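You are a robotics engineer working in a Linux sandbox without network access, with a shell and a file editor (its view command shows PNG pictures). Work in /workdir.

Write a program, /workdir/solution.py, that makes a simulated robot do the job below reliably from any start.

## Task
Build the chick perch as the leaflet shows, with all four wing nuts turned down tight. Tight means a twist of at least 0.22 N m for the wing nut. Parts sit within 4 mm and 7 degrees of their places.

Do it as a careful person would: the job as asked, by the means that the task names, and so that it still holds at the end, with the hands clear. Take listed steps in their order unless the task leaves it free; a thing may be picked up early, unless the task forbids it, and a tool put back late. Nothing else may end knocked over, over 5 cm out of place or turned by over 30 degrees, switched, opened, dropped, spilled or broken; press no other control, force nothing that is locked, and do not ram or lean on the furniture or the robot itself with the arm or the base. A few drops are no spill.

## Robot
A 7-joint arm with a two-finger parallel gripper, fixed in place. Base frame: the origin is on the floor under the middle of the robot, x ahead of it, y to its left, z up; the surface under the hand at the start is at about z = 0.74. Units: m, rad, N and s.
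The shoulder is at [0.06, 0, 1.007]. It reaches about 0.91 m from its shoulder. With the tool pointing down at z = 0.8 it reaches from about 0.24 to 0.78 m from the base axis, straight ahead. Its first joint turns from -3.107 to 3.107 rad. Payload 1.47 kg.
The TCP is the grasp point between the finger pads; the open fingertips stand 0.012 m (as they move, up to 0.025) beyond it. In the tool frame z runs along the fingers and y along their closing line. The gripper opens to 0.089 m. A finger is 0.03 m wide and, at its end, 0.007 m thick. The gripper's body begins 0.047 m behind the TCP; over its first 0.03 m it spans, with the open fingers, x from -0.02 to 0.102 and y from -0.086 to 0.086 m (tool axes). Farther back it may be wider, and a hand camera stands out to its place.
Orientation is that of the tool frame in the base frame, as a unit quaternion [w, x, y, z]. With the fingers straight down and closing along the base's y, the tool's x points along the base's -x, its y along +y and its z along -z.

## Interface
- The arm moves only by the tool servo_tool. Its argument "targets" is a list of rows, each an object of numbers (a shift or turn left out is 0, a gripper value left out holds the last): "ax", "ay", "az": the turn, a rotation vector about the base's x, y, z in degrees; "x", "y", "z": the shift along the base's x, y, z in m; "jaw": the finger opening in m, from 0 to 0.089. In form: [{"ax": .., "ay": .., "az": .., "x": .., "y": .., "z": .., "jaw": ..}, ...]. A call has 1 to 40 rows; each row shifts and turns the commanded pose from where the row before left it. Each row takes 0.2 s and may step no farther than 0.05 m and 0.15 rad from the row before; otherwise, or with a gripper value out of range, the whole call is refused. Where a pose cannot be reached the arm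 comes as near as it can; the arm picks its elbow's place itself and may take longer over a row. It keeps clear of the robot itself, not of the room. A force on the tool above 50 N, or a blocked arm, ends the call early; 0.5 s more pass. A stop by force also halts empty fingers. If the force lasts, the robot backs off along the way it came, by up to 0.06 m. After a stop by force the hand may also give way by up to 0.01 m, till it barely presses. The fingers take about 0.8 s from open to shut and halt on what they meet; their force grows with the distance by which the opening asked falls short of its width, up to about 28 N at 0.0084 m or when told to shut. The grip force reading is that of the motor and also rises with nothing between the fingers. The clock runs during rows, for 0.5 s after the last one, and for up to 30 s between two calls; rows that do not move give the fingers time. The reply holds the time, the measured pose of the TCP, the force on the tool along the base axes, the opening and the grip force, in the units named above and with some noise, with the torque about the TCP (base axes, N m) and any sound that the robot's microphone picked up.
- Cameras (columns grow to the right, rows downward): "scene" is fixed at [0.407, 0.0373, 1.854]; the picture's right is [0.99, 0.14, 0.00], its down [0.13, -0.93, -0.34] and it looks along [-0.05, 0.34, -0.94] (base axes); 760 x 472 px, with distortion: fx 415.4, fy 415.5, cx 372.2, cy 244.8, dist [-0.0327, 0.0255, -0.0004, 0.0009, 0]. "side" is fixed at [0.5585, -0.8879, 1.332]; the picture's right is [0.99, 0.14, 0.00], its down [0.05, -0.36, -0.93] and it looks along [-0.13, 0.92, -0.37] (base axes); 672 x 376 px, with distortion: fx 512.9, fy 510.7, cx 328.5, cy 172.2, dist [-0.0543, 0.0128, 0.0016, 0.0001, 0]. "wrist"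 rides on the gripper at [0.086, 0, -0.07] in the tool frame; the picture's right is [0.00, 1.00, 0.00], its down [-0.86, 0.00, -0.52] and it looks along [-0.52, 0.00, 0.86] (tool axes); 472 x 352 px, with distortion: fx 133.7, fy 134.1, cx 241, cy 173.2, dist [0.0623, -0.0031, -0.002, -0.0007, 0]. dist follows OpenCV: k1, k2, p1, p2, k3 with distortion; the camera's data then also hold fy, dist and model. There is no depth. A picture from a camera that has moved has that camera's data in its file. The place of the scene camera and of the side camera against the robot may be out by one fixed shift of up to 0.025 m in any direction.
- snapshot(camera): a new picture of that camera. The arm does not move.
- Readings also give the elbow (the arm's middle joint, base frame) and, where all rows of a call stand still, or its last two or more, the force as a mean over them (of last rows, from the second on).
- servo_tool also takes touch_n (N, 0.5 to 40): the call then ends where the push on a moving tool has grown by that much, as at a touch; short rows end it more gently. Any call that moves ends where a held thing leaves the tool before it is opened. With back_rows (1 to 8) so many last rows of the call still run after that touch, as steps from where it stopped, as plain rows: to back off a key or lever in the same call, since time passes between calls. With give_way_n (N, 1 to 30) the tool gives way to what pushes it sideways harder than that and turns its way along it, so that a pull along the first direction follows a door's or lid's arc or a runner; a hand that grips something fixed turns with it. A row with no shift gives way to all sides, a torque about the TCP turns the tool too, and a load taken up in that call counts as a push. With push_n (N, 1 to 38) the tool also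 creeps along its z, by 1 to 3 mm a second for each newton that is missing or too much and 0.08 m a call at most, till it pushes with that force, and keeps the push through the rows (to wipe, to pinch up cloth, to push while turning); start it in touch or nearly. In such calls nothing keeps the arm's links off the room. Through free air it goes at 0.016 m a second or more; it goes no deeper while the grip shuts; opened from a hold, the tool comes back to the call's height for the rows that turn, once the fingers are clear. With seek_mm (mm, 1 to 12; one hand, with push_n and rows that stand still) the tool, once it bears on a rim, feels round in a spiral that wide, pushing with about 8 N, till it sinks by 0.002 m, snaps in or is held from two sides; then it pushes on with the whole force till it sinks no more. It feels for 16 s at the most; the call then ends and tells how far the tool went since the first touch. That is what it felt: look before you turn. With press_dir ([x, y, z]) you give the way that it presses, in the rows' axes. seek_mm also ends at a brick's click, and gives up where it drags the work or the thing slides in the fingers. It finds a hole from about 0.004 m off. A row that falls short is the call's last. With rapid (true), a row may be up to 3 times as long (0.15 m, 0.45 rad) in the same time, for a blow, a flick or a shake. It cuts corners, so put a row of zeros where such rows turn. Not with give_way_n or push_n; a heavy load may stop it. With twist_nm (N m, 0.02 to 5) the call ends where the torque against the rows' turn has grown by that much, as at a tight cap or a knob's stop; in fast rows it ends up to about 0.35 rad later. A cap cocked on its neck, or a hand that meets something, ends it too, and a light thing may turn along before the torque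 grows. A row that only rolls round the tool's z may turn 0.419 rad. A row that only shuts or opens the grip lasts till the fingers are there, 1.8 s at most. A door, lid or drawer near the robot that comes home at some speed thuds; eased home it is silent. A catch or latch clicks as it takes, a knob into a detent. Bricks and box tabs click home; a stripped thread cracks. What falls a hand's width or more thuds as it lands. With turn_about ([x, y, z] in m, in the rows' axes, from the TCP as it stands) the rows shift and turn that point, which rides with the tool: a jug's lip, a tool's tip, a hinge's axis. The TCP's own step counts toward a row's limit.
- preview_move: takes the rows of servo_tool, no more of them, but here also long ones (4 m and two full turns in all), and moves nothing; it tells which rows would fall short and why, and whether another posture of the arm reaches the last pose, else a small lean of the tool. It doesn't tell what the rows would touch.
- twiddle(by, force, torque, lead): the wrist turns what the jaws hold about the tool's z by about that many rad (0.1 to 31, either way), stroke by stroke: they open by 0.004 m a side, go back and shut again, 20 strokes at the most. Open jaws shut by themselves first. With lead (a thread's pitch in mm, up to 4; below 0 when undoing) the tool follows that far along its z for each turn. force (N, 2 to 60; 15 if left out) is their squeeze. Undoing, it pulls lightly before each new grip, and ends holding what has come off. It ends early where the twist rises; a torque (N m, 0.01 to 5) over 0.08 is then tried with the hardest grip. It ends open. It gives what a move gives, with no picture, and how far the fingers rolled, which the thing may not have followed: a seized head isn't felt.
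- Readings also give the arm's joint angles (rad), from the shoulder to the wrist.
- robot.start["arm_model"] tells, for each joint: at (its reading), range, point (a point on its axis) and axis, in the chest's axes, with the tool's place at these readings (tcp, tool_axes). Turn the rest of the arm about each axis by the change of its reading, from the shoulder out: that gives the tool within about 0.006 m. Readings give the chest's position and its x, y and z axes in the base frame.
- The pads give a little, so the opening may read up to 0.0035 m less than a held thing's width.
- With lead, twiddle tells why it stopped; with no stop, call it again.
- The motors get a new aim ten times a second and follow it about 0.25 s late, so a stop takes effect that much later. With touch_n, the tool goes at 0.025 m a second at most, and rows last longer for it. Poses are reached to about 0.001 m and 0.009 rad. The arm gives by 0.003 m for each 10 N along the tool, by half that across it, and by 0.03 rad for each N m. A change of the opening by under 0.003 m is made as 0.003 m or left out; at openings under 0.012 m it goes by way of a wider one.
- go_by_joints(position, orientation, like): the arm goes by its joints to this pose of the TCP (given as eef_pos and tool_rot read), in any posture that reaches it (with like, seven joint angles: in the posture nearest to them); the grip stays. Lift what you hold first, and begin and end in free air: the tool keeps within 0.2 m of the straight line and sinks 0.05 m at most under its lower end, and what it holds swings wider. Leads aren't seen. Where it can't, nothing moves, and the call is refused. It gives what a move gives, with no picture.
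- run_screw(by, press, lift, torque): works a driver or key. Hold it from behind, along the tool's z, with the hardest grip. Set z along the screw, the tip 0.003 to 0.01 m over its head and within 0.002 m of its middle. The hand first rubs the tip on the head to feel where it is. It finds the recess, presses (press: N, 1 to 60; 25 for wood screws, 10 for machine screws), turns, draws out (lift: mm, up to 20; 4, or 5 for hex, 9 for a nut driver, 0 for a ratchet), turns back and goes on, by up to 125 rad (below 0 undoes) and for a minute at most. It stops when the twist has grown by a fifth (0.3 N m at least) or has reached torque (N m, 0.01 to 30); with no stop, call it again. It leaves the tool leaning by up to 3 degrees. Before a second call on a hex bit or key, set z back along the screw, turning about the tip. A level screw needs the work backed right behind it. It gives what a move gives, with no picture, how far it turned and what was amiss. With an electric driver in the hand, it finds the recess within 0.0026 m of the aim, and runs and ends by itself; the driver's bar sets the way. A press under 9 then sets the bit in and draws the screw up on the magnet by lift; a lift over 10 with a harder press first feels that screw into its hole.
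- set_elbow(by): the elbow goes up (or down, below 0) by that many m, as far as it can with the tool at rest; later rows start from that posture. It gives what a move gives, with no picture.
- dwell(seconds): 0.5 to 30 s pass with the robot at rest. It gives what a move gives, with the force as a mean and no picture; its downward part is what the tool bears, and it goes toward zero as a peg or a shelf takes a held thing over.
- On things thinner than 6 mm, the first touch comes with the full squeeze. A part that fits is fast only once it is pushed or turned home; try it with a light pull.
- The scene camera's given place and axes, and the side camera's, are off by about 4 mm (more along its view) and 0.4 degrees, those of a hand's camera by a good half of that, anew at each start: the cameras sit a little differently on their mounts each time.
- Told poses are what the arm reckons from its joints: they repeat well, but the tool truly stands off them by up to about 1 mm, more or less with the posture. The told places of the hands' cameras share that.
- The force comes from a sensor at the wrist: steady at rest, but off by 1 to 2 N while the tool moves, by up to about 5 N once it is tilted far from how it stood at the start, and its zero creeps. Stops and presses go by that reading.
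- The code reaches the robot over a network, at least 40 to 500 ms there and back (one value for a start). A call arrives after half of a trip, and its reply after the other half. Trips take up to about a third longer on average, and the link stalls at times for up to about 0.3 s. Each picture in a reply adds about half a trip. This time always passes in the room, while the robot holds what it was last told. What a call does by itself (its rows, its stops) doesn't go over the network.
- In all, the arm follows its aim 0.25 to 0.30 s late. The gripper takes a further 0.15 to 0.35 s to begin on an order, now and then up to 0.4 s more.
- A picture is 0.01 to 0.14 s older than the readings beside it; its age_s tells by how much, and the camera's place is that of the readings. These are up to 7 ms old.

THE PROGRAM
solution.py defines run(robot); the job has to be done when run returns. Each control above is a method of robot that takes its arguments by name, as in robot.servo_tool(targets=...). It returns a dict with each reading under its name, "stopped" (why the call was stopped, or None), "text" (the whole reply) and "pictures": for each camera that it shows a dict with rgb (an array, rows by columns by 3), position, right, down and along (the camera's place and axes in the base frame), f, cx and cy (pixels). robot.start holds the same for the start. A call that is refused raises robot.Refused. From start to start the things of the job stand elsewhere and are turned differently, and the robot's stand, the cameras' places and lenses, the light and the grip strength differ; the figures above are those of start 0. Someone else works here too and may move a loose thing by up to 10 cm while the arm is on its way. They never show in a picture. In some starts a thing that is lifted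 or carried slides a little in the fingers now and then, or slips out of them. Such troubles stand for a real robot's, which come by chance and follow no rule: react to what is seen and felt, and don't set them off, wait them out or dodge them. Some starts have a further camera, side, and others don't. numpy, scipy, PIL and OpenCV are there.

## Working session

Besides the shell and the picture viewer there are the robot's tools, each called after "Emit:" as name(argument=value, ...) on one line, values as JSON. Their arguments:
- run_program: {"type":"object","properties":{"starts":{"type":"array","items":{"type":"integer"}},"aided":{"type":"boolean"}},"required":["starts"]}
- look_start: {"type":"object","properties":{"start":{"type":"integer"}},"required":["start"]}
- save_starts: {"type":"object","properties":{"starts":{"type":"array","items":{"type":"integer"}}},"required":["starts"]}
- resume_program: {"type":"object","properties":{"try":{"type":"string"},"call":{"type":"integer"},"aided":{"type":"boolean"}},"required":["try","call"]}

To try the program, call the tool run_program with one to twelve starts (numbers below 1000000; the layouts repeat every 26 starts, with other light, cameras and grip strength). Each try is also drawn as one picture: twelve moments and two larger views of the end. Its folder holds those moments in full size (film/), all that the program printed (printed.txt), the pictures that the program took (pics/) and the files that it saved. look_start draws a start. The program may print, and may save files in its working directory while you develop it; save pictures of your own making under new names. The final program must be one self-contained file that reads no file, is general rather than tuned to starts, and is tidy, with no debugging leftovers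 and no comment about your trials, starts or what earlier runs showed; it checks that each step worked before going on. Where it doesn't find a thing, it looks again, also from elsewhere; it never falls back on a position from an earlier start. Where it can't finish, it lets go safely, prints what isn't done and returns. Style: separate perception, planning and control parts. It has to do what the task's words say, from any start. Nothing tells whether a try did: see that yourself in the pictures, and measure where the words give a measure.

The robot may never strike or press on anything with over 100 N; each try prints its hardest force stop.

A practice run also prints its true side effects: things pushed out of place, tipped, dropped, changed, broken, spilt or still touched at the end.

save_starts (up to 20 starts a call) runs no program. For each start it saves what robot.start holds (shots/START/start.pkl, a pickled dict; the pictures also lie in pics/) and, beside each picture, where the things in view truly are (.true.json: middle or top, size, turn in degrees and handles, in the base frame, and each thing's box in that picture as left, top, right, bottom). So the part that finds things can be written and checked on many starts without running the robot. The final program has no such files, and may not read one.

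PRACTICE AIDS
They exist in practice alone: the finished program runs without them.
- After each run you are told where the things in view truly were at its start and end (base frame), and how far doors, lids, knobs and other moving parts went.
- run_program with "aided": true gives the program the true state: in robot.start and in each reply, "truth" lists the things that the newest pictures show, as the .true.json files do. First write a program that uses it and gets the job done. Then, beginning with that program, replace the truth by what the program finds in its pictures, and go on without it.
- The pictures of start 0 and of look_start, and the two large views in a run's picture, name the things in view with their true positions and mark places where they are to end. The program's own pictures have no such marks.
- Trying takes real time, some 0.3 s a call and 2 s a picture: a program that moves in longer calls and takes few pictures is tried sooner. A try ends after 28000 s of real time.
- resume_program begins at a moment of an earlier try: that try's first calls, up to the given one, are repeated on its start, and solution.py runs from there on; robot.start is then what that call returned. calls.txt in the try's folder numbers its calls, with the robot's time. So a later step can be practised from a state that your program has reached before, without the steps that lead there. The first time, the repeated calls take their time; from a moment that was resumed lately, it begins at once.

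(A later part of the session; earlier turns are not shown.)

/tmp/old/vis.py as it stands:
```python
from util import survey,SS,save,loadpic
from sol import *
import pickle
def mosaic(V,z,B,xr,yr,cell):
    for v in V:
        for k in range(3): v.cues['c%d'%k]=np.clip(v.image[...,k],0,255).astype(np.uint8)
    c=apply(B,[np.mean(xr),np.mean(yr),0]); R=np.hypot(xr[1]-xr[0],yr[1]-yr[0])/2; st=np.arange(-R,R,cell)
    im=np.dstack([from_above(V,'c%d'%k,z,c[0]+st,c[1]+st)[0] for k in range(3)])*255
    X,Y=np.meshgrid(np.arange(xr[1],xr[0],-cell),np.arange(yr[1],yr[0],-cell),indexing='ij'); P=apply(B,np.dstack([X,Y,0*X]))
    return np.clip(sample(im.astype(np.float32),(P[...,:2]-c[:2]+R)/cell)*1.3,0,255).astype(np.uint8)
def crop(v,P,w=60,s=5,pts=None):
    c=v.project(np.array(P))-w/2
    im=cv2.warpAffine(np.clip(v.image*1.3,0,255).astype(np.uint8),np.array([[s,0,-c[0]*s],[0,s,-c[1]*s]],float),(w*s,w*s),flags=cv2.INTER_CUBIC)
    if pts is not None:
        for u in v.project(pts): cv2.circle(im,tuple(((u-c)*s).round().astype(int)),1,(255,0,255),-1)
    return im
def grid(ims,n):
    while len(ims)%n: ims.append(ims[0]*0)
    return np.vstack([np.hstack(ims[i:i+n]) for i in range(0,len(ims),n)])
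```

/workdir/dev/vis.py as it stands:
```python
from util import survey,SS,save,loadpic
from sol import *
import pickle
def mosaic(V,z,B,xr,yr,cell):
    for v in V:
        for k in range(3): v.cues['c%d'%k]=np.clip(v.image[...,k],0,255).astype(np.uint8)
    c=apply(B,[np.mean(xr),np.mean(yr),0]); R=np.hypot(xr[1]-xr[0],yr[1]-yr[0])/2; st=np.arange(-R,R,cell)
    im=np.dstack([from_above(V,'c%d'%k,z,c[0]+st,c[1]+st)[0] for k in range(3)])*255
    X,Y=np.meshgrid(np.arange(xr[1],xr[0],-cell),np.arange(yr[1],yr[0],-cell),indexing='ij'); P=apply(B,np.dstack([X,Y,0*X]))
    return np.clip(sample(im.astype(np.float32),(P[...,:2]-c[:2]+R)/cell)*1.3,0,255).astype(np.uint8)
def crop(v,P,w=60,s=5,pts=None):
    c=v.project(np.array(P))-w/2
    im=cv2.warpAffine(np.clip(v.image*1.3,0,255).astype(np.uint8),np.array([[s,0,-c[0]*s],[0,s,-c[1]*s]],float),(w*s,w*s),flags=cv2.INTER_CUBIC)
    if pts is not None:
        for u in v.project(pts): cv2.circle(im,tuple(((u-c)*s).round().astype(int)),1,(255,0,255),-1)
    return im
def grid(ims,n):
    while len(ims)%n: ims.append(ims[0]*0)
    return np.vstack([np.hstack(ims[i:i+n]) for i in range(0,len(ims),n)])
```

Emit:
run_program(starts=[442,432,468,458,440,423,427,435], aided=true)

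```text
start 442: the program ran to its end; ended at 1258 s after 560 calls; force stops 0; side effects: none; picture: runs/053_start442/film.png
truly, at the start (base frame, m): pale rail middle [0.161, 0.561, 0.749], turned 41.0 degrees; stained rail middle [0.104, 0.603, 0.749], turned 42.0 degrees; stained rail middle [0.052, 0.699, 0.749], turned 42.0 degrees; round spacer middle [0.64, 0.353, 0.762], turned -178.0 degrees; round spacer middle [0.514, -0.016, 0.762], turned -54.0 degrees; round spacer middle [0.703, 0.064, 0.762], turned -164.0 degrees; round spacer middle [0.253, 0.224, 0.762], turned 76.0 degrees; round spacer middle [0.586, 0.162, 0.762], turned 90.0 degrees; round spacer middle [0.475, 0.137, 0.762], turned 125.0 degrees; wooden peg middle [0.519, 0.324, 0.765], turned 5.0 degrees; wooden peg middle [0.608, 0.061, 0.767], turned -56.0 degrees; treat cup middle [0.647, 0.223, 0.784], turned -45.0 degrees; small mirror middle [0.7, 0.17, 0.806], turned 45.0 degrees; wing nut middle [0.415, 0.187, 0.75], turned -114.0 degrees; wing nut middle [0.661, 0.126, 0.75], turned -28.0 degrees; wing nut middle [0.39, 0.123, 0.75], turned -88.0 degrees
truly, at the end (base frame, m): pale rail middle [0.27, 0.339, 0.779], turned 135.0 degrees; stained rail middle [0.33, 0.399, 0.832], turned 135.0 degrees; stained rail middle [0.39, 0.459, 0.877], turned 135.0 degrees; round spacer middle [0.479, 0.371, 0.8], turned -161.0 degrees; round spacer middle [0.303, 0.548, 0.8], turned 11.0 degrees; round spacer middle [0.478, 0.37, 0.845], turned -119.0 degrees; round spacer middle [0.243, 0.488, 0.8], turned 106.0 degrees; round spacer middle [0.303, 0.548, 0.845], turned 119.0 degrees; round spacer middle [0.418, 0.31, 0.8], turned 124.0 degrees; wooden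 peg middle [0.357, 0.251, 0.779], turned 30.0 degrees; wooden peg middle [0.182, 0.429, 0.779], turned 20.0 degrees; treat cup middle [0.33, 0.399, 0.846], turned 45.0 degrees; small mirror middle [0.391, 0.459, 0.913], turned -45.0 degrees; wing nut middle [0.242, 0.488, 0.852], turned -173.0 degrees; wing nut middle [0.478, 0.37, 0.897], turned 157.0 degrees; wing nut middle [0.418, 0.31, 0.852], turned -16.0 degrees
The chick perch is built.
cpu 82 s, views 143, calls 560

start 432: the program ran to its end; ended at 1573 s after 614 calls; force stops 0; side effects: none; picture: runs/053_start432/film.png
truly, at the start (base frame, m): pale rail middle [0.457, 0.314, 0.749], turned -4.0 degrees; stained rail middle [0.455, 0.406, 0.749], turned -8.0 degrees; stained rail middle [0.476, 0.608, 0.749], turned -164.0 degrees; round spacer middle [0.46, -0.244, 0.762], turned 83.0 degrees; round spacer middle [0.46, -0.124, 0.762], turned 177.0 degrees; round spacer middle [0.304, -0.261, 0.762], turned -131.0 degrees; round spacer middle [0.328, -0.186, 0.762], turned 164.0 degrees; round spacer middle [0.3, -0.03, 0.762], turned 18.0 degrees; round spacer middle [0.352, -0.118, 0.762], turned -103.0 degrees; wooden peg middle [0.76, -0.168, 0.767], turned -150.0 degrees; wooden peg middle [0.558, -0.355, 0.77], turned 20.0 degrees; treat cup middle [0.565, -0.25, 0.784], turned -90.0 degrees; small mirror middle [0.565, -0.325, 0.806], turned 0.0 degrees; wing nut middle [0.723, -0.234, 0.75], turned 158.0 degrees; wing nut middle [0.677, 0.04, 0.75], turned 4.0 degrees; wing nut middle [0.398, -0.276, 0.75], turned -159.0 degrees
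truly, at the end (base frame, m): pale rail middle [0.379, 0.1, 0.779], turned 90.0 degrees; stained rail middle [0.463, 0.101, 0.832], turned 90.0 degrees; stained rail middle [0.548, 0.101, 0.877], turned 90.0 degrees; round spacer middle [0.549, -0.024, 0.8], turned 106.0 degrees; round spacer middle [0.463, -0.026, 0.8], turned 163.0 degrees; round spacer middle [0.548, 0.226, 0.8], turned -51.0 degrees; round spacer middle [0.463, 0.225, 0.8], turned -135.0 degrees; round spacer middle [0.549, -0.024, 0.845], turned 18.0 degrees; round spacer middle [0.548, 0.226, 0.845], turned -46.0 degrees; wooden peg middle [0.379, 0.224, 0.779], turned -105.0 degrees; wooden peg middle [0.379, -0.025, 0.779], turned 100.0 degrees; treat cup middle [0.464, 0.101, 0.846], turned 0.0 degrees; small mirror middle [0.547, 0.101, 0.913], turned -90.0 degrees; wing nut middle [0.463, 0.225, 0.852], turned -26.0 degrees; wing nut middle [0.463, -0.025, 0.852], turned 120.0 degrees; wing nut middle [0.548, 0.225, 0.897], turned -42.0 degrees
#102 pale rail is no longer where it was
#426 wing nut slipped out of fingers
The chick perch is built.
cpu 100 s, views 154, calls 614

start 468: the program ran to its end; ended at 1620 s after 717 calls; force stops 0; side effects: none; picture: runs/053_start468/film.png
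truly, at the start (base frame, m): pale rail middle [0.161, 0.561, 0.749], turned 41.0 degrees; stained rail middle [0.104, 0.603, 0.749], turned 42.0 degrees; stained rail middle [0.052, 0.699, 0.749], turned 42.0 degrees; round spacer middle [0.64, 0.353, 0.762], turned -178.0 degrees; round spacer middle [0.514, -0.016, 0.762], turned -54.0 degrees; round spacer middle [0.703, 0.064, 0.762], turned -164.0 degrees; round spacer middle [0.253, 0.224, 0.762], turned 76.0 degrees; round spacer middle [0.586, 0.162, 0.762], turned 90.0 degrees; round spacer middle [0.475, 0.137, 0.762], turned 125.0 degrees; wooden peg middle [0.519, 0.324, 0.765], turned 5.0 degrees; wooden peg middle [0.608, 0.061, 0.767], turned -56.0 degrees; treat cup middle [0.647, 0.223, 0.784], turned -45.0 degrees; small mirror middle [0.7, 0.17, 0.806], turned 45.0 degrees; wing nut middle [0.415, 0.187, 0.75], turned -114.0 degrees; wing nut middle [0.661, 0.126, 0.75], turned -28.0 degrees; wing nut middle [0.39, 0.123, 0.75], turned -88.0 degrees
truly, at the end (base frame, m): pale rail middle [0.269, 0.339, 0.779], turned 135.0 degrees; stained rail middle [0.329, 0.399, 0.832], turned 135.0 degrees; stained rail middle [0.39, 0.459, 0.877], turned 135.0 degrees; round spacer middle [0.479, 0.369, 0.8], turned -161.0 degrees; round spacer middle [0.302, 0.546, 0.8], turned 12.0 degrees; round spacer middle [0.478, 0.369, 0.845], turned -120.0 degrees; round spacer middle [0.242, 0.487, 0.8], turned 106.0 degrees; round spacer middle [0.303, 0.547, 0.845], turned 120.0 degrees; round spacer middle [0.418, 0.309, 0.8], turned 123.0 degrees; wooden peg middle [0.357, 0.25, 0.779], turned 20.0 degrees; wooden peg middle [0.181, 0.428, 0.779], turned 17.0 degrees; treat cup middle [0.33, 0.399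, 0.846], turned 45.0 degrees; small mirror middle [0.39, 0.458, 0.913], turned -45.0 degrees; wing nut middle [0.241, 0.487, 0.852], turned -168.0 degrees; wing nut middle [0.478, 0.37, 0.897], turned 167.0 degrees; wing nut middle [0.418, 0.31, 0.852], turned -14.0 degrees
#134 hand met something on its way to peg
The chick perch is built.
cpu 159 s, views 200, calls 717

start 458: the program ran to its end; ended at 1326 s after 576 calls; force stops 0; side effects: none; picture: runs/053_start458/film.png
truly, at the start (base frame, m): pale rail middle [0.457, 0.314, 0.749], turned -4.0 degrees; stained rail middle [0.455, 0.406, 0.749], turned -8.0 degrees; stained rail middle [0.476, 0.608, 0.749], turned -164.0 degrees; round spacer middle [0.46, -0.244, 0.762], turned 83.0 degrees; round spacer middle [0.46, -0.124, 0.762], turned 177.0 degrees; round spacer middle [0.304, -0.261, 0.762], turned -131.0 degrees; round spacer middle [0.328, -0.186, 0.762], turned 164.0 degrees; round spacer middle [0.3, -0.03, 0.762], turned 18.0 degrees; round spacer middle [0.352, -0.118, 0.762], turned -103.0 degrees; wooden peg middle [0.76, -0.168, 0.767], turned -150.0 degrees; wooden peg middle [0.558, -0.355, 0.77], turned 20.0 degrees; treat cup middle [0.565, -0.25, 0.784], turned -90.0 degrees; small mirror middle [0.565, -0.325, 0.806], turned 0.0 degrees; wing nut middle [0.723, -0.234, 0.75], turned 158.0 degrees; wing nut middle [0.677, 0.04, 0.75], turned 4.0 degrees; wing nut middle [0.398, -0.276, 0.75], turned -159.0 degrees
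truly, at the end (base frame, m): pale rail middle [0.381, 0.102, 0.779], turned 90.0 degrees; stained rail middle [0.466, 0.101, 0.832], turned 90.0 degrees; stained rail middle [0.551, 0.101, 0.877], turned 90.0 degrees; round spacer middle [0.549, -0.026, 0.8], turned 103.0 degrees; round spacer middle [0.466, -0.024, 0.8], turned 162.0 degrees; round spacer middle [0.551, 0.225, 0.8], turned -55.0 degrees; round spacer middle [0.467, 0.226, 0.8], turned -137.0 degrees; round spacer middle [0.553, 0.226, 0.845], turned 47.0 degrees; round spacer middle [0.55, -0.025, 0.845], turned -88.0 degrees; wooden peg middle [0.382, 0.226, 0.779], turned 3.0 degrees; wooden peg middle [0.38, -0.023, 0.779], turned 107.0 degrees; treat cup middle [0.466, 0.101, 0.846], turned 0.0 degrees; small mirror middle [0.551, 0.101, 0.913], turned -91.0 degrees; wing nut middle [0.467, 0.226, 0.852], turned -29.0 degrees; wing nut middle [0.465, -0.024, 0.852], turned 124.0 degrees; wing nut middle [0.552, 0.225, 0.897], turned -30.0 degrees
The chick perch is built.
cpu 81 s, views 145, calls 576

start 440: the program ran to its end; ended at 1424 s after 591 calls; force stops 0; side effects: none; picture: runs/053_start440/film.png
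truly, at the start (base frame, m): pale rail middle [0.472, 0.335, 0.749], turned 4.0 degrees; stained rail middle [0.441, 0.403, 0.749], turned 1.0 degrees; stained rail middle [0.497, 0.508, 0.749], turned -17.0 degrees; round spacer middle [0.34, -0.376, 0.762], turned -23.0 degrees; round spacer middle [0.464, -0.378, 0.762], turned -20.0 degrees; round spacer middle [0.402, -0.171, 0.762], turned 67.0 degrees; round spacer middle [0.279, -0.236, 0.762], turned 81.0 degrees; round spacer middle [0.694, -0.26, 0.762], turned -7.0 degrees; round spacer middle [0.468, -0.161, 0.762], turned -77.0 degrees; wooden peg middle [0.691, -0.101, 0.767], turned 154.0 degrees; wooden peg middle [0.522, -0.137, 0.767], turned 40.0 degrees; treat cup middle [0.565, -0.25, 0.784], turned -90.0 degrees; small mirror middle [0.565, -0.325, 0.806], turned 0.0 degrees; wing nut middle [0.646, -0.334, 0.75], turned 29.0 degrees; wing nut middle [0.693, -0.387, 0.75], turned -170.0 degrees; wing nut middle [0.303, -0.03, 0.75], turned 142.0 degrees
truly, at the end (base frame, m): pale rail middle [0.382, 0.1, 0.779], turned 90.0 degrees; stained rail middle [0.466, 0.1, 0.832], turned 90.0 degrees; stained rail middle [0.551, 0.099, 0.877], turned 90.0 degrees; round spacer middle [0.552, -0.025, 0.845], turned 41.0 degrees; round spacer middle [0.552, -0.026, 0.8], turned 20.0 degrees; round spacer middle [0.467, -0.026, 0.8], turned 67.0 degrees; round spacer middle [0.552, 0.225, 0.8], turned 161.0 degrees; round spacer middle [0.552, 0.224, 0.845], turned 39.0 degrees; round spacer middle [0.467, 0.225, 0.8], turned -33.0 degrees; wooden peg middle [0.382, -0.026, 0.779], turned 167.0 degrees; wooden peg middle [0.382, 0.224, 0.779], turned 73.0 degrees; treat cup middle [0.466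, 0.099, 0.846], turned 0.0 degrees; small mirror middle [0.552, 0.099, 0.913], turned -90.0 degrees; wing nut middle [0.551, -0.026, 0.897], turned 123.0 degrees; wing nut middle [0.552, 0.224, 0.897], turned -36.0 degrees; wing nut middle [0.466, -0.026, 0.852], turned -61.0 degrees
#373 wing nut is no longer where it was
The chick perch is built.
cpu 81 s, views 147, calls 591

start 423: the program ran to its end; ended at 1398 s after 637 calls; force stops 0; side effects: none; picture: runs/053_start423/film.png
truly, at the start (base frame, m): pale rail middle [0.419, 0.439, 0.749], turned -1.0 degrees; stained rail middle [0.446, 0.51, 0.749], turned -3.0 degrees; stained rail middle [0.491, 0.583, 0.749], turned -179.0 degrees; round spacer middle [0.417, -0.012, 0.762], turned -172.0 degrees; round spacer middle [0.335, -0.163, 0.762], turned 15.0 degrees; round spacer middle [0.36, -0.093, 0.762], turned 147.0 degrees; round spacer middle [0.521, -0.01, 0.762], turned -30.0 degrees; round spacer middle [0.692, 0.146, 0.762], turned -14.0 degrees; round spacer middle [0.302, 0.089, 0.762], turned -107.0 degrees; wooden peg middle [0.788, -0.128, 0.767], turned -32.0 degrees; wooden peg middle [0.371, -0.301, 0.767], turned -175.0 degrees; treat cup middle [0.565, -0.15, 0.784], turned -90.0 degrees; small mirror middle [0.565, -0.225, 0.806], turned 0.0 degrees; wing nut middle [0.498, -0.176, 0.75], turned -77.0 degrees; wing nut middle [0.634, -0.145, 0.75], turned 14.0 degrees; wing nut middle [0.648, 0.087, 0.75], turned 163.0 degrees
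truly, at the end (base frame, m): pale rail middle [0.379, 0.199, 0.779], turned 90.0 degrees; stained rail middle [0.463, 0.199, 0.832], turned 90.0 degrees; stained rail middle [0.549, 0.198, 0.877], turned 90.0 degrees; round spacer middle [0.464, 0.323, 0.8], turned -84.0 degrees; round spacer middle [0.549, 0.073, 0.8], turned 60.0 degrees; round spacer middle [0.55, 0.323, 0.8], turned -159.0 degrees; round spacer middle [0.549, 0.323, 0.845], turned 45.0 degrees; round spacer middle [0.547, 0.073, 0.845], turned 90.0 degrees; round spacer middle [0.463, 0.074, 0.8], turned -93.0 degrees; wooden peg middle [0.38, 0.324, 0.779], turned 29.0 degrees; wooden peg middle [0.379, 0.074, 0.779], turned -105.0 degrees; treat cup middle [0.463, 0.199, 0.846], turned 0.0 degrees; small mirror middle [0.549, 0.198, 0.913], turned -90.0 degrees; wing nut middle [0.55, 0.324, 0.897], turned 157.0 degrees; wing nut middle [0.548, 0.074, 0.897], turned 142.0 degrees; wing nut middle [0.463, 0.074, 0.852], turned -46.0 degrees
#267 spacer is stuck
#310 hand met something on its way to spacer
The chick perch is built.
cpu 81 s, views 145, calls 637

start 427: the program ran to its end; ended at 1815 s after 814 calls; force stops 0; side effects: none; picture: runs/053_start427/film.png
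truly, at the start (base frame, m): pale rail middle [0.114, 0.635, 0.749], turned -133.0 degrees; stained rail middle [0.057, 0.721, 0.749], turned 45.0 degrees; stained rail middle [0.006, 0.764, 0.749], turned 48.0 degrees; round spacer middle [0.226, 0.333, 0.762], turned -77.0 degrees; round spacer middle [0.723, 0.189, 0.762], turned 73.0 degrees; round spacer middle [0.45, 0.131, 0.762], turned 24.0 degrees; round spacer middle [0.476, 0.315, 0.762], turned -164.0 degrees; round spacer middle [0.651, 0.45, 0.762], turned 50.0 degrees; round spacer middle [0.348, 0.26, 0.762], turned 58.0 degrees; wooden peg middle [0.48, 0.395, 0.767], turned 5.0 degrees; wooden peg middle [0.705, 0.39, 0.767], turned -21.0 degrees; treat cup middle [0.612, 0.329, 0.784], turned -45.0 degrees; small mirror middle [0.665, 0.276, 0.806], turned 45.0 degrees; wing nut middle [0.617, 0.395, 0.75], turned 144.0 degrees; wing nut middle [0.377, 0.184, 0.75], turned -64.0 degrees; wing nut middle [0.711, 0.264, 0.75], turned -151.0 degrees
truly, at the end (base frame, m): pale rail middle [0.233, 0.445, 0.779], turned -45.0 degrees; stained rail middle [0.293, 0.505, 0.832], turned -45.0 degrees; stained rail middle [0.354, 0.565, 0.877], turned -45.0 degrees; round spacer middle [0.383, 0.417, 0.8], turned -61.0 degrees; round spacer middle [0.441, 0.476, 0.8], turned 104.0 degrees; round spacer middle [0.266, 0.653, 0.8], turned 90.0 degrees; round spacer middle [0.206, 0.593, 0.8], turned -120.0 degrees; round spacer middle [0.266, 0.654, 0.845], turned 94.0 degrees; round spacer middle [0.443, 0.477, 0.845], turned 43.0 degrees; wooden peg middle [0.322, 0.357, 0.779], turned 30.0 degrees; wooden peg middle [0.145, 0.534, 0.779], turned 61.0 degrees; treat cup middle [0.294, 0.504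, 0.846], turned 45.0 degrees; small mirror middle [0.354, 0.565, 0.913], turned -45.0 degrees; wing nut middle [0.442, 0.476, 0.897], turned -10.0 degrees; wing nut middle [0.382, 0.416, 0.852], turned -3.0 degrees; wing nut middle [0.265, 0.653, 0.897], turned 17.0 degrees
#318 peg does not go in
#716 fingers did not close well on wing nut
The chick perch is built.
cpu 79 s, views 189, calls 814

start 435: the program ran to its end; ended at 1195 s after 533 calls; force stops 0; side effects: none; picture: runs/053_start435/film.png
truly, at the start (base frame, m): pale rail middle [0.455, 0.287, 0.749], turned -5.0 degrees; stained rail middle [0.481, 0.37, 0.749], turned -4.0 degrees; stained rail middle [0.468, 0.487, 0.749], turned -176.0 degrees; round spacer middle [0.491, -0.309, 0.762], turned -100.0 degrees; round spacer middle [0.307, -0.292, 0.762], turned 35.0 degrees; round spacer middle [0.404, -0.298, 0.762], turned -154.0 degrees; round spacer middle [0.641, -0.235, 0.762], turned 161.0 degrees; round spacer middle [0.288, -0.192, 0.762], turned -160.0 degrees; round spacer middle [0.456, -0.402, 0.762], turned 77.0 degrees; wooden peg middle [0.327, -0.371, 0.767], turned -79.0 degrees; wooden peg middle [0.646, 0.041, 0.767], turned -26.0 degrees; treat cup middle [0.565, -0.3, 0.784], turned -90.0 degrees; small mirror middle [0.565, -0.375, 0.806], turned 0.0 degrees; wing nut middle [0.373, -0.236, 0.75], turned 61.0 degrees; wing nut middle [0.391, -0.168, 0.75], turned 63.0 degrees; wing nut middle [0.297, 0.036, 0.75], turned -169.0 degrees
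truly, at the end (base frame, m): pale rail middle [0.38, 0.051, 0.779], turned 90.0 degrees; stained rail middle [0.465, 0.051, 0.832], turned 90.0 degrees; stained rail middle [0.55, 0.05, 0.877], turned -90.0 degrees; round spacer middle [0.551, 0.175, 0.845], turned -70.0 degrees; round spacer middle [0.466, -0.075, 0.8], turned 50.0 degrees; round spacer middle [0.549, 0.175, 0.8], turned -83.0 degrees; round spacer middle [0.551, -0.075, 0.845], turned 160.0 degrees; round spacer middle [0.466, 0.176, 0.8], turned -85.0 degrees; round spacer middle [0.551, -0.074, 0.8], turned 109.0 degrees; wooden peg middle [0.38, 0.176, 0.779], turned 15.0 degrees; wooden peg middle [0.38, -0.075, 0.779], turned -44.0 degrees; treat cup middle [0.466, 0.051, 0.846], turned 0.0 degrees; small mirror middle [0.55, 0.05, 0.913], turned -90.0 degrees; wing nut middle [0.55, -0.075, 0.897], turned -66.0 degrees; wing nut middle [0.55, 0.175, 0.897], turned -36.0 degrees; wing nut middle [0.465, -0.075, 0.852], turned -53.0 degrees
The chick perch is built.
cpu 63 s, views 128, calls 533
```

```bash
cd /workdir/runs; grep -n "SETBACK" -B14 053_start423/log.txt | cut -c1-200 | head -50
```

```text
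471-    spot spacer [0.81]
472-    grasp cost 0.2 open 51 lean 0
473-  > take spacer   t=527
474-      #259 servo 1 [0. 0. 0. 0.] [0.051]  -> [467.4 -60.7 832. ] F [0.07, 0.25, -0.05] T [-0.08, -0.01, -0.01] g 0.0507 q [ 10  -1 -21  16 -67]  
475-      #260 servo 21 [ 52.9  49.9 -16.2 -88.2]   -> [520.1 -11.7 815.7] F [0.05, 0.22, 0.02] T [-0.04, -0.04, 0.01] g 0.0507 q [ 19  12 -20   7  38]  
476-    view 74 #261
477-    fit spacer 2 score 0.78 moved [-0.3 -0.1  0.1] [-0.  0. -0.] err[-0.4 -1.2  0.3] yaw0.0 tilt0
478-    fit spacer 1 score 0.72 moved [-0.1 -0.  -0. ] [ 0. -0.  0.] err[-0.6 -1.2  0.3] yaw0.0 tilt0
479-      #262 servo 11 [ -0.1  -0.1 -30.    0. ]  {'touch_n': 4} -> [520.8 -11.5 786.1] F [0.2, 0.1, 0.4] T [-0.02, 0.0, 0.01] g 0.0507 q [ 21  17 -22  11  35]  
480-      #263 servo 1 [0. 0. 0. 0.] [0.0]  -> [522.4  -6.2 787.7] F [1.78, 5.31, 0.72] T [0.14, -0.09, 0.15] g 0.0339 q [ 21  17 -21  12  35]  
481-      #264 servo 5 [-1.2 -4.4 23.2  0. ]  {'touch_n': 8} -> [521.9  -6.3 788. ] F [0.3, 1.2, 0.0] T [-0.01, -0.03, 0.03] g 0.0339 q [ 21  17 -21  12  35] stopped in row 2: the force on the tool ch
482-      #265 servo 5 [-0.7 -4.3 21.7  0. ]  {'touch_n': 8} -> [521.4  -6.5 796.5] F [-0.2, 3.8, 0.4] T [0.04, -0.02, 0.08] g 0.0339 q [ 21  16 -22  11  35] stopped in row 4: the force on the tool ch
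483-      #266 servo 1 [0. 0. 0. 0.] [0.051]  -> [521.4  -7.8 796. ] F [-0.26, 1.41, 0.45] T [-0.03, -0.05, 0.0] g 0.0511 q [ 21  16 -22  10  36]  
484-      #267 servo 7 [-0.  -0.  30.1  0. ]  {'touch_n': 8} -> [521.2  -8.3 826.4] F [0.0, 0.4, 0.3] T [-0.07, -0.02, 0.0] g 0.0511 q [ 22  12 -23   7  38]  
485:!! SETBACK the spacer is stuck
--
551-    view 86 #303
552-    fit spacer 1 score 0.93 moved [ 0.   0.2 -0.1] [-0. -0.  0.] err[-0.7 -1.3  0.2] yaw0.0 tilt0
553-    spot spacer [0.84]
554-    grasp cost 0.9 open 51 lean 0
555-  > take spacer   t=625
556-      #304 servo 1 [0. 0. 0. 0.] [0.051]  -> [465.6 -56.4 832.1] F [0.38, 0.46, -0.09] T [-0.08, 0.04, 0.0] g 0.0507 q [ -1  -1 -10  15 -67]  
557-      #305 servo 14 [50.6 56.7 -0.3 60.4]   -> [517.1   1.2 831.7] F [-0.05, 0.11, 0.06] T [-0.03, -0.05, 0.01] g 0.0507 q [   3    9   -3    1 -105]  
558-    view 87 #306
559-    fit spacer 2 score 0.88 moved [ 0.1  0.1 -0.3] [ 0. -0.  0.] err[-0.6 -1.3 -0. ] yaw0.0 tilt0
560-    fit spacer 1 score 0.85 moved [ 0.1  0.2 -0. ] [-0. -0. -0.] err[-0.5 -1.1 -0. ] yaw0.0 tilt0
561-      #307 servo 16 [  0.1  -0.1 -46.4   0. ]  {'touch_n': 4} -> [517.2   0.5 802.2] F [-1.0, -0.1, 2.0] T [-0.07, -0.07, -0.02] g 0.0507 q [   3   13   -3    1 -106] stopped in row 13: the force 
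562-      #308 servo 6 [  0.   -0.  -16.6   0. ]  {'touch_n': 4} -> [517.9   1.1 802.1] F [-1.1, -0.4, 2.0] T [-0.09, -0.12, -0.02] g 0.0507 q [   3   13   -3    1 -105] stopped in row 3: the force on
563-      #309 servo 1 [0. 0. 0. 0.] [0.051]  -> [516.8   0.7 802. ] F [-0.74, 0.22, 1.84] T [-0.08, -0.12, 0.0] g 0.0507 q [   3   13   -3    1 -106]  
564-      #310 servo 10 [-0.  -0.  46.1  0. ]  {'touch_n': 8} -> [516.6   0.3 847.3] F [-0.2, 0.4, 0.1] T [-0.07, -0.04, 0.0] g 0.0507 q [   3    7   -3    1 -105]  
565:!! SETBACK the hand met something on its way to the spacer
```

```bash
cd /workdir/runs; grep -n "^  >\|SETBACK\|search" 053_start468/log.txt | cut -c1-160 | head -50; echo; grep -n "^  >\|SETBACK\|search" 053_start427/log.txt | cut -c1-160 | sed -n 8,50p
```

```text
1:  > survey t=0
124:  > hunt peg  t=140
149:  > lay_pale_rail t=209
150:  > fetch pale rail   t=209
152:  > locate pale rail t=209
159:  > take pale rail   t=223
169:  > present base   t=236
180:  > work_in     t=247
183:  > let_go t=251
186:  > confirm pale rail    t=254
189:  > set_peg  t=254
190:  > fetch peg   t=254
192:  > locate peg t=254
199:  > take peg   t=263
210:!! SETBACK the hand met something on its way to the peg
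211:  > recover  t=285
216:  > set_peg  t=296
217:  > fetch peg   t=296
219:  > locate peg t=296
220:  > hunt peg  t=296
362:  > take peg   t=541
372:  > set_down t=561
378:  > let_go t=572
381:  > locate peg t=576
388:  > take peg   t=582
397:  > present pale rail   t=593
409:  > work_in   t=602
412:  > work_in    t=609
417:  > let_go t=615
423:  > confirm peg    t=626
426:  > set_peg  t=626
427:  > fetch peg   t=626
429:  > locate peg t=626
436:  > take peg   t=632
446:  > present pale rail   t=643
460:  > work_in   t=653
463:  > work_in    t=660
468:  > let_go t=666
474:  > confirm peg    t=677
477:  > set_spacer    t=677
478:  > fetch spacer   t=677
485:  > locate spacer t=677
492:  > take spacer   t=685
501:  > present base   t=696
513:  > work_in     t=702
516:  > let_go t=714
519:  > confirm spacer    t=717
522:  > set_spacer    t=717
523:  > fetch spacer   t=717
529:  > locate spacer t=717

157:  > let_go t=201
160:  > confirm pale rail    t=205
163:  > set_peg  t=205
164:  > fetch peg   t=205
167:  > locate peg t=205
174:  > take peg   t=214
184:  > present pale rail   t=226
197:  > work_in   t=234
200:  > work_in    t=241
205:  > let_go t=248
211:  > confirm peg    t=259
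214:  > set_peg  t=259
215:  > fetch peg   t=259
217:  > locate peg t=259
224:  > take peg   t=267
233:  > present pale rail   t=279
247:  > work_in   t=291
463:!! SETBACK the peg does not go in
464:  > recover  t=603
466:  > set_down t=606
472:  > let_go t=619
478:  > set_peg  t=631
479:  > fetch peg   t=631
481:  > locate peg t=631
485:  > hunt peg  t=636
515:  > take peg   t=675
525:  > set_down t=690
532:  > let_go t=702
535:  > locate peg t=706
542:  > take peg   t=713
551:  > present pale rail   t=725
564:  > work_in   t=736
568:  > work_in    t=745
574:  > let_go t=753
580:  > confirm peg    t=764
583:  > set_spacer    t=764
584:  > fetch spacer   t=764
591:  > locate spacer t=764
598:  > take spacer   t=774
608:  > present base   t=788
620:  > work_in     t=798
624:  > let_go t=811
627:  > confirm spacer    t=815
```

```bash
cd /workdir/dev; grep -n "def hand_skin" -B22 -A32 src/b_models.py; grep -n "BOLT_TOP =" src/*.py; sed -n 455,473p ../runs/053_start423/log.txt | cut -c1-200; cat vw.py | head -30
```

```text
230-    tip, face = fingertip(gap), gap / 2
231-    solids = []
232-    for side in (-1, 1):
233-        for half_x, inner, outer, near, far in ((0.016, 0, 0.0068, 0, 0.043), (0.009, 0, 0.0135, 0.009, 0.043),
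234-                                                (0.009, -0.003, 0.026, 0.043, 0.056),
235-                                                (0.009, 0.005, 0.0415, 0.056, 0.08),
236-                                                (0.013, 0.005, 0.055 - 0.145 * gap, 0.061, 0.09)):
237-            solids.append(block((-half_x, half_x), (side * (face + inner), side * (face + outer)),
238-                                (tip - near, tip - far)))
239-    return solids
240-
241-
242-BODY = [block((-0.03, 0.03), (-0.054, 0.054), (-0.047, -0.07)),
243-        block((-0.038, 0.038), (-0.054, 0.054), (-0.07, -0.15)),
244-        block((-0.06, -0.036), (-0.016, 0.016), (-0.083, -0.122)),
245-        block((0.072, 0.107), (-0.013, 0.013), (-0.064, -0.1)),
246-        block((0.035, 0.075), (-0.013, 0.013), (-0.085, -0.125)),
247-        block((-0.05, 0.05), (-0.05, 0.05), (-0.15, -0.3), True)]
248-BODY_SKIN = np.vstack([skin(solid, 0.03 if solid.round else 0.012) for solid in BODY])
249-
250-
251-@lru_cache(maxsize=None)
252:def hand_skin(gap):
253-    return np.vstack([BODY_SKIN] + [skin(solid, 0.006) for solid in finger_solids(gap)])
254-
255-
256-class Thing:
257-    """One thing in the room. It is loose until it has been built in."""
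258-
259-    def __init__(self, shape, pose, loose=False):
260-        self.shape, self.pose, self.loose = shape, pose, loose
261-        self.lost = False               # its pose is only a guess
262-        self.astray = False             # it has been lost at some time, or has not gone to its seat
263-        self.tries = 0                  # how often it has been chosen
264-        self.shunned = []               # tool poses at which taking it has failed
265-
266-    @property
267-    def place(self):
268-        return place_of(self.pose)
269-
270-    @property
271-    def middle(self):
272-        return apply(self.pose, self.shape.middle)
273-
274-    @property
275-    def top(self):
276-        return apply(self.pose, self.shape.skin)[:, 2].max()
277-
278-    def lose(self):
279-        self.lost = self.astray = True
280-
281-
282-def distances(points, things, far=0.03, grounded=True):
283-    """For each point, up to far, the distance to the nearest thing; if grounded, what stands reaches to the table."""
284-    least = np.full(len(points), far)
src/b_models.py:144:BOLT_TOP = {FRONT_X: 0.1078, REAR_X: 0.1528}
      #252 servo 40 [  0.    0.  -79.8   0. ]  {'touch_n': 3} -> [465.  324.7 823.7] F [0.0, 0.2, 0.3] T [0.0, -0.04, 0.01] g 0.0343 q [39 20  0  0 -6] stopped in row 40: the force on the tool changed
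  > let_go t=515
      #253 servo 1 [0. 0. 0. 0.] [0.0453]  -> [465.  324.7 823.6] F [0.08, 0.04, 0.13] T [0.01, 0.0, 0.01] g 0.0456 q [39 20  0  0 -6]  
      #254 servo 8 [ 0.   0.  35.7  0. ]  {'touch_n': 5} -> [464.2 324.5 859.8] F [-0.1, -0.1, 0.0] T [0.02, -0.03, 0.0] g 0.0456 q [38 16  1  0 -6]  
  > confirm spacer    t=518
    view 72 #255
    SEAT spacer score 0.73 at [464.1 322.8 801.3] lean 0 off [-0.1 -1.3  0.6] 1 err[-0.9 -1.2  1.3] yaw0.0 tilt0
  > set_spacer    t=518
  > fetch spacer   t=518
    grasp cost 0.6 open 50 lean 0
    grasp cost 0.1 open 51 lean 0
  > locate spacer t=518
      #256 servo 1 [0. 0. 0. 0.] [0.089]  -> [464.3 324.6 859.7] F [-0.18, -0.04, 0.08] T [0.01, -0.06, 0.0] g 0.0889 q [38 17  1  0 -6]  
      #257 servo 25 [   3.3 -385.6  -27.6   -1.6]   -> [467.3 -60.7 831.8] F [0.27, 0.11, -0.35] T [-0.06, -0.02, 0.0] g 0.0889 q [ 10  -1 -21  16 -67]  
    view 73 #258
    fit spacer 1 score 0.89 moved [ 0.5 -0.2  0. ] [ 0. -0. -0.] err[-0.2 -1.1  0.2] yaw0.0 tilt0
    spot spacer [0.81]
    grasp cost 0.2 open 51 lean 0
  > take spacer   t=527
from vis import *
import glob,sys
SH={s.name:s for s in (BASE,PALE_RAIL,STAINED_RAIL,SPACER,PEG,NUT,CUP,MIRROR,HOLDER,LEAFLET,ROBOT_FOOT)}
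def recs(run):
    f=open(glob.glob(f'/workdir/runs/{run}*/views.pkl')[0],'rb'); out=[]
    while True:
        try: out.append(pickle.load(f))
        except EOFError: return out
def view(r,mount=None):
    p=dict(r['pic']); p['rgb']=cv2.imdecode(p['rgb'],1)
    return View(p,r['tool'],r['gap'],r['mount'] if mount is None else mount)
def edges(shape,pose,v,others=()):
    m=match_edges(shape,pose,v,list(others),2); return None if m is None else m[0]
def full(r,s=2,mark=True):
    v=view(r); im=cv2.resize(np.clip(v.image[:275]*1.25,0,255).astype(np.uint8),None,fx=s,fy=s,interpolation=cv2.INTER_CUBIC)
    if mark:
        th=[(SH[n],p) for n,p,l in r['things'] if n not in('robot','leaflet')]
        for sh,p in th:
            e=edges(sh,p,v,[t for t in th if t[1] is not p])
            if e is not None:
                for u in v.project(e): cv2.circle(im,tuple(((u+.5)*s-.5).round().astype(int)),0,(255,0,255),-1)
    return im
if __name__=='__main__':
    R=recs(sys.argv[1]); n=list(map(int,sys.argv[2:]))
    save('a',grid([full(R[i],2 if len(n)<=2 else 1.5 if len(n)<=6 else 1) for i in n],1 if len(n)==1 else 2 if len(n)<=6 else 3))
```

```bash
cd /workdir/dev; OMP_NUM_THREADS=1 python3 vw.py 053_start423 73 74 86 87; sed -n 485,550p ../runs/053_start423/log.txt | grep -v "fit \|spot" | cut -c1-170 | head -50
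```

```text
!! SETBACK the spacer is stuck
  > recover  t=544
      #268 servo 10 [ 0.  0. 40.  0.]  {'touch_n': 6} -> [521.7  -7.9 866.3] F [0.0, 0.1, -0.1] T [-0.02, -0.02, 0.0] g 0.0511 q [ 22   7 -24   4  40]  
      #269 servo 20 [-81.2   1.2 223.3  43.4]   -> [ 440.2   -6.7 1089.7] F [-0.16, 0.11, 0.07] T [-0.04, -0.02, -0.01] g 0.0511 q [ 27 -21 -23  -8   8]  
      #270 servo 2 [0.  0.  0.3 0. ] [0.089]  -> [ 440.3   -6.7 1089.6] F [-0.2, 0.2, 0.1] T [-0.03, -0.04, 0.0] g 0.0889 q [ 27 -21 -23  -8   8]  
      #271 go_by 0 [0. 0. 0. 0.]  {'position': [0.45993793798575944, -0.007045974716025739, 1.09], 'orientation': [6.122996478483027e-17, 0.9999612104887865, -0.008807810
  > set_spacer    t=555
  > fetch spacer   t=555
    grasp cost 0.6 open 50 lean 0
    grasp cost 0.4 open 45 lean 1
  > locate spacer t=555
      #272 servo 22 [ 159.9  136.4 -258.    14. ]   -> [619.8 128.9 831.5] F [0.38, 0.43, -0.41] T [-0.09, 0.02, -0.01] g 0.0889 q [ 7 23  6 -4  3]  
    view 75 #273
    grasp cost 0.6 open 50 lean 0
  > take spacer   t=560
      #274 servo 1 [0. 0. 0. 0.] [0.05]  -> [619.8 128.9 831.7] F [0.21, 0.45, -0.28] T [-0.1, 0.02, -0.01] g 0.0499 q [ 7 23  6 -4  3]  
      #275 servo 24 [  71.1   10.1  -15.9 -102.4]   -> [691.4 139.5 815.8] F [0.1, -0.02, 0.02] T [0.01, -0.06, 0.0] g 0.0499 q [ 21  44 -12  10  97]  
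    view 76 #276
      #277 servo 10 [ -0.1  -0.  -30.    0. ]  {'touch_n': 4} -> [691.1 139.6 785.7] F [0.1, -0.1, 0.2] T [0.01, 0.0, 0.0] g 0.0499 q [ 21  47 -12  10  97]  
      #278 servo 1 [0. 0. 0. 0.] [0.0]  -> [691.2 139.6 785.9] F [-0.1, 0.08, 0.26] T [-0.02, -0.03, 0.0] g 0.0339 q [ 21  47 -12  10  97]  
      #279 servo 5 [ 0.  0. 25.  0.]  {'touch_n': 8} -> [691.3 139.3 811.1] F [0.1, 0.2, 0.0] T [-0.04, -0.01, 0.0] g 0.0339 q [ 21  45 -12  10  97]  
  > present base   t=574
      #280 servo 24 [-184.8  -76.5  162.8  105. ]   -> [505.9  63.2 973.3] F [-0.06, 0.2, 0.05] T [-0.05, 0.01, 0.0] g 0.0339 q [12 -4 -4  0 -7]  
    view 77 #281
      #282 servo 4 [ 48.6  13.2 -15.6   0. ]   -> [554.6  76.3 957.9] F [0.49, 0.27, -0.07] T [-0.03, -0.04, 0.0] g 0.0339 q [12  6 -3  1 -6]  
      #283 servo 4 [  0.   0. -13.   0.]  {'touch_n': 3} -> [555.   76.5 944.2] F [-0.1, 0.0, 0.4] T [-0.01, -0.04, 0.0] g 0.0339 q [12  7 -3  1 -6]  
    view 78 #284
  > work_in     t=583
      #285 servo 40 [  0.    0.  -79.7   0. ]  {'touch_n': 3} -> [555.   76.5 868.8] F [0.2, 0.4, 1.0] T [-0.06, -0.01, 0.01] g 0.0339 q [12 13 -3  1 -7] stopped in row 4
  > let_go t=592
      #286 servo 1 [0. 0. 0. 0.] [0.0449]  -> [555.   76.5 868.7] F [0.11, 0.15, 0.38] T [-0.01, -0.04, 0.01] g 0.0452 q [12 13 -3  1 -7]  
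      #287 servo 8 [ 0.  -0.1 36.1  0. ]  {'touch_n': 5} -> [554.8  76.5 905.6] F [0.0, 0.3, 0.4] T [-0.05, -0.02, 0.0] g 0.0452 q [12 10 -3  1 -7]  
  > confirm spacer    t=596
    view 79 #288
    SEAT spacer score 0.67 at [548.8  73.7 845.2] lean 0 off [-0.7 -0.7 -0.8] 1 err[-0.2 -1.3  0.2] yaw0.0 tilt0
  > set_spacer    t=596
  > fetch spacer   t=596
    grasp cost 0.4 open 45 lean 1
  > locate spacer t=596
      #289 servo 1 [0. 0. 0. 0.] [0.089]  -> [554.8  76.5 905.4] F [-0.05, 0.17, 0.27] T [-0.05, -0.04, 0.0] g 0.0889 q [12 10 -3  1 -7]  
      #290 servo 15 [ -83.9 -134.   -64.3   28.8]   -> [470.7 -58.6 840.9] F [0.5, 0.31, -0.35] T [-0.1, 0.03, -0.01] g 0.0889 q [  2  -2 -13  14 -66]  
    view 80 #291
  > hunt spacer  t=601
      #292 servo 14 [-20.4  51.6  12.4 -45. ]   -> [450.1  -6.4 852.8] F [0.23, 0.49, -0.18] T [-0.06, -0.04, 0.0] g 0.0889 q [  0 -10  -1  -1   1]  
    view 81 #293
      #294 servo 10 [125.6 -53.4   0.   45. ]   -> [576.1 -59.5 853.4] F [0.38, 0.26, -0.15] T [-0.06, 0.01, -0.01] g 0.0889 q [ -5  14  -4  14 -63]  
    view 82 #295
      #296 servo 10 [-122.3  142.5    0.   -32.2]   -> [453.5  82.9 853.2] F [0.1, 0.57, -0.48] T [-0.14, -0.02, -0.02] g 0.0889 q [ 6 -8  6  1 -1]  
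    view 83 #297
      #298 servo 7 [-108.5  -87.4    0.   -12.8]   -> [345.5  -4.5 852.9] F [-0.16, 0.35, -0.33] T [-0.11, 0.02, -0.02] g 0.0889 q [ -1 -35   1   0   0]  
```

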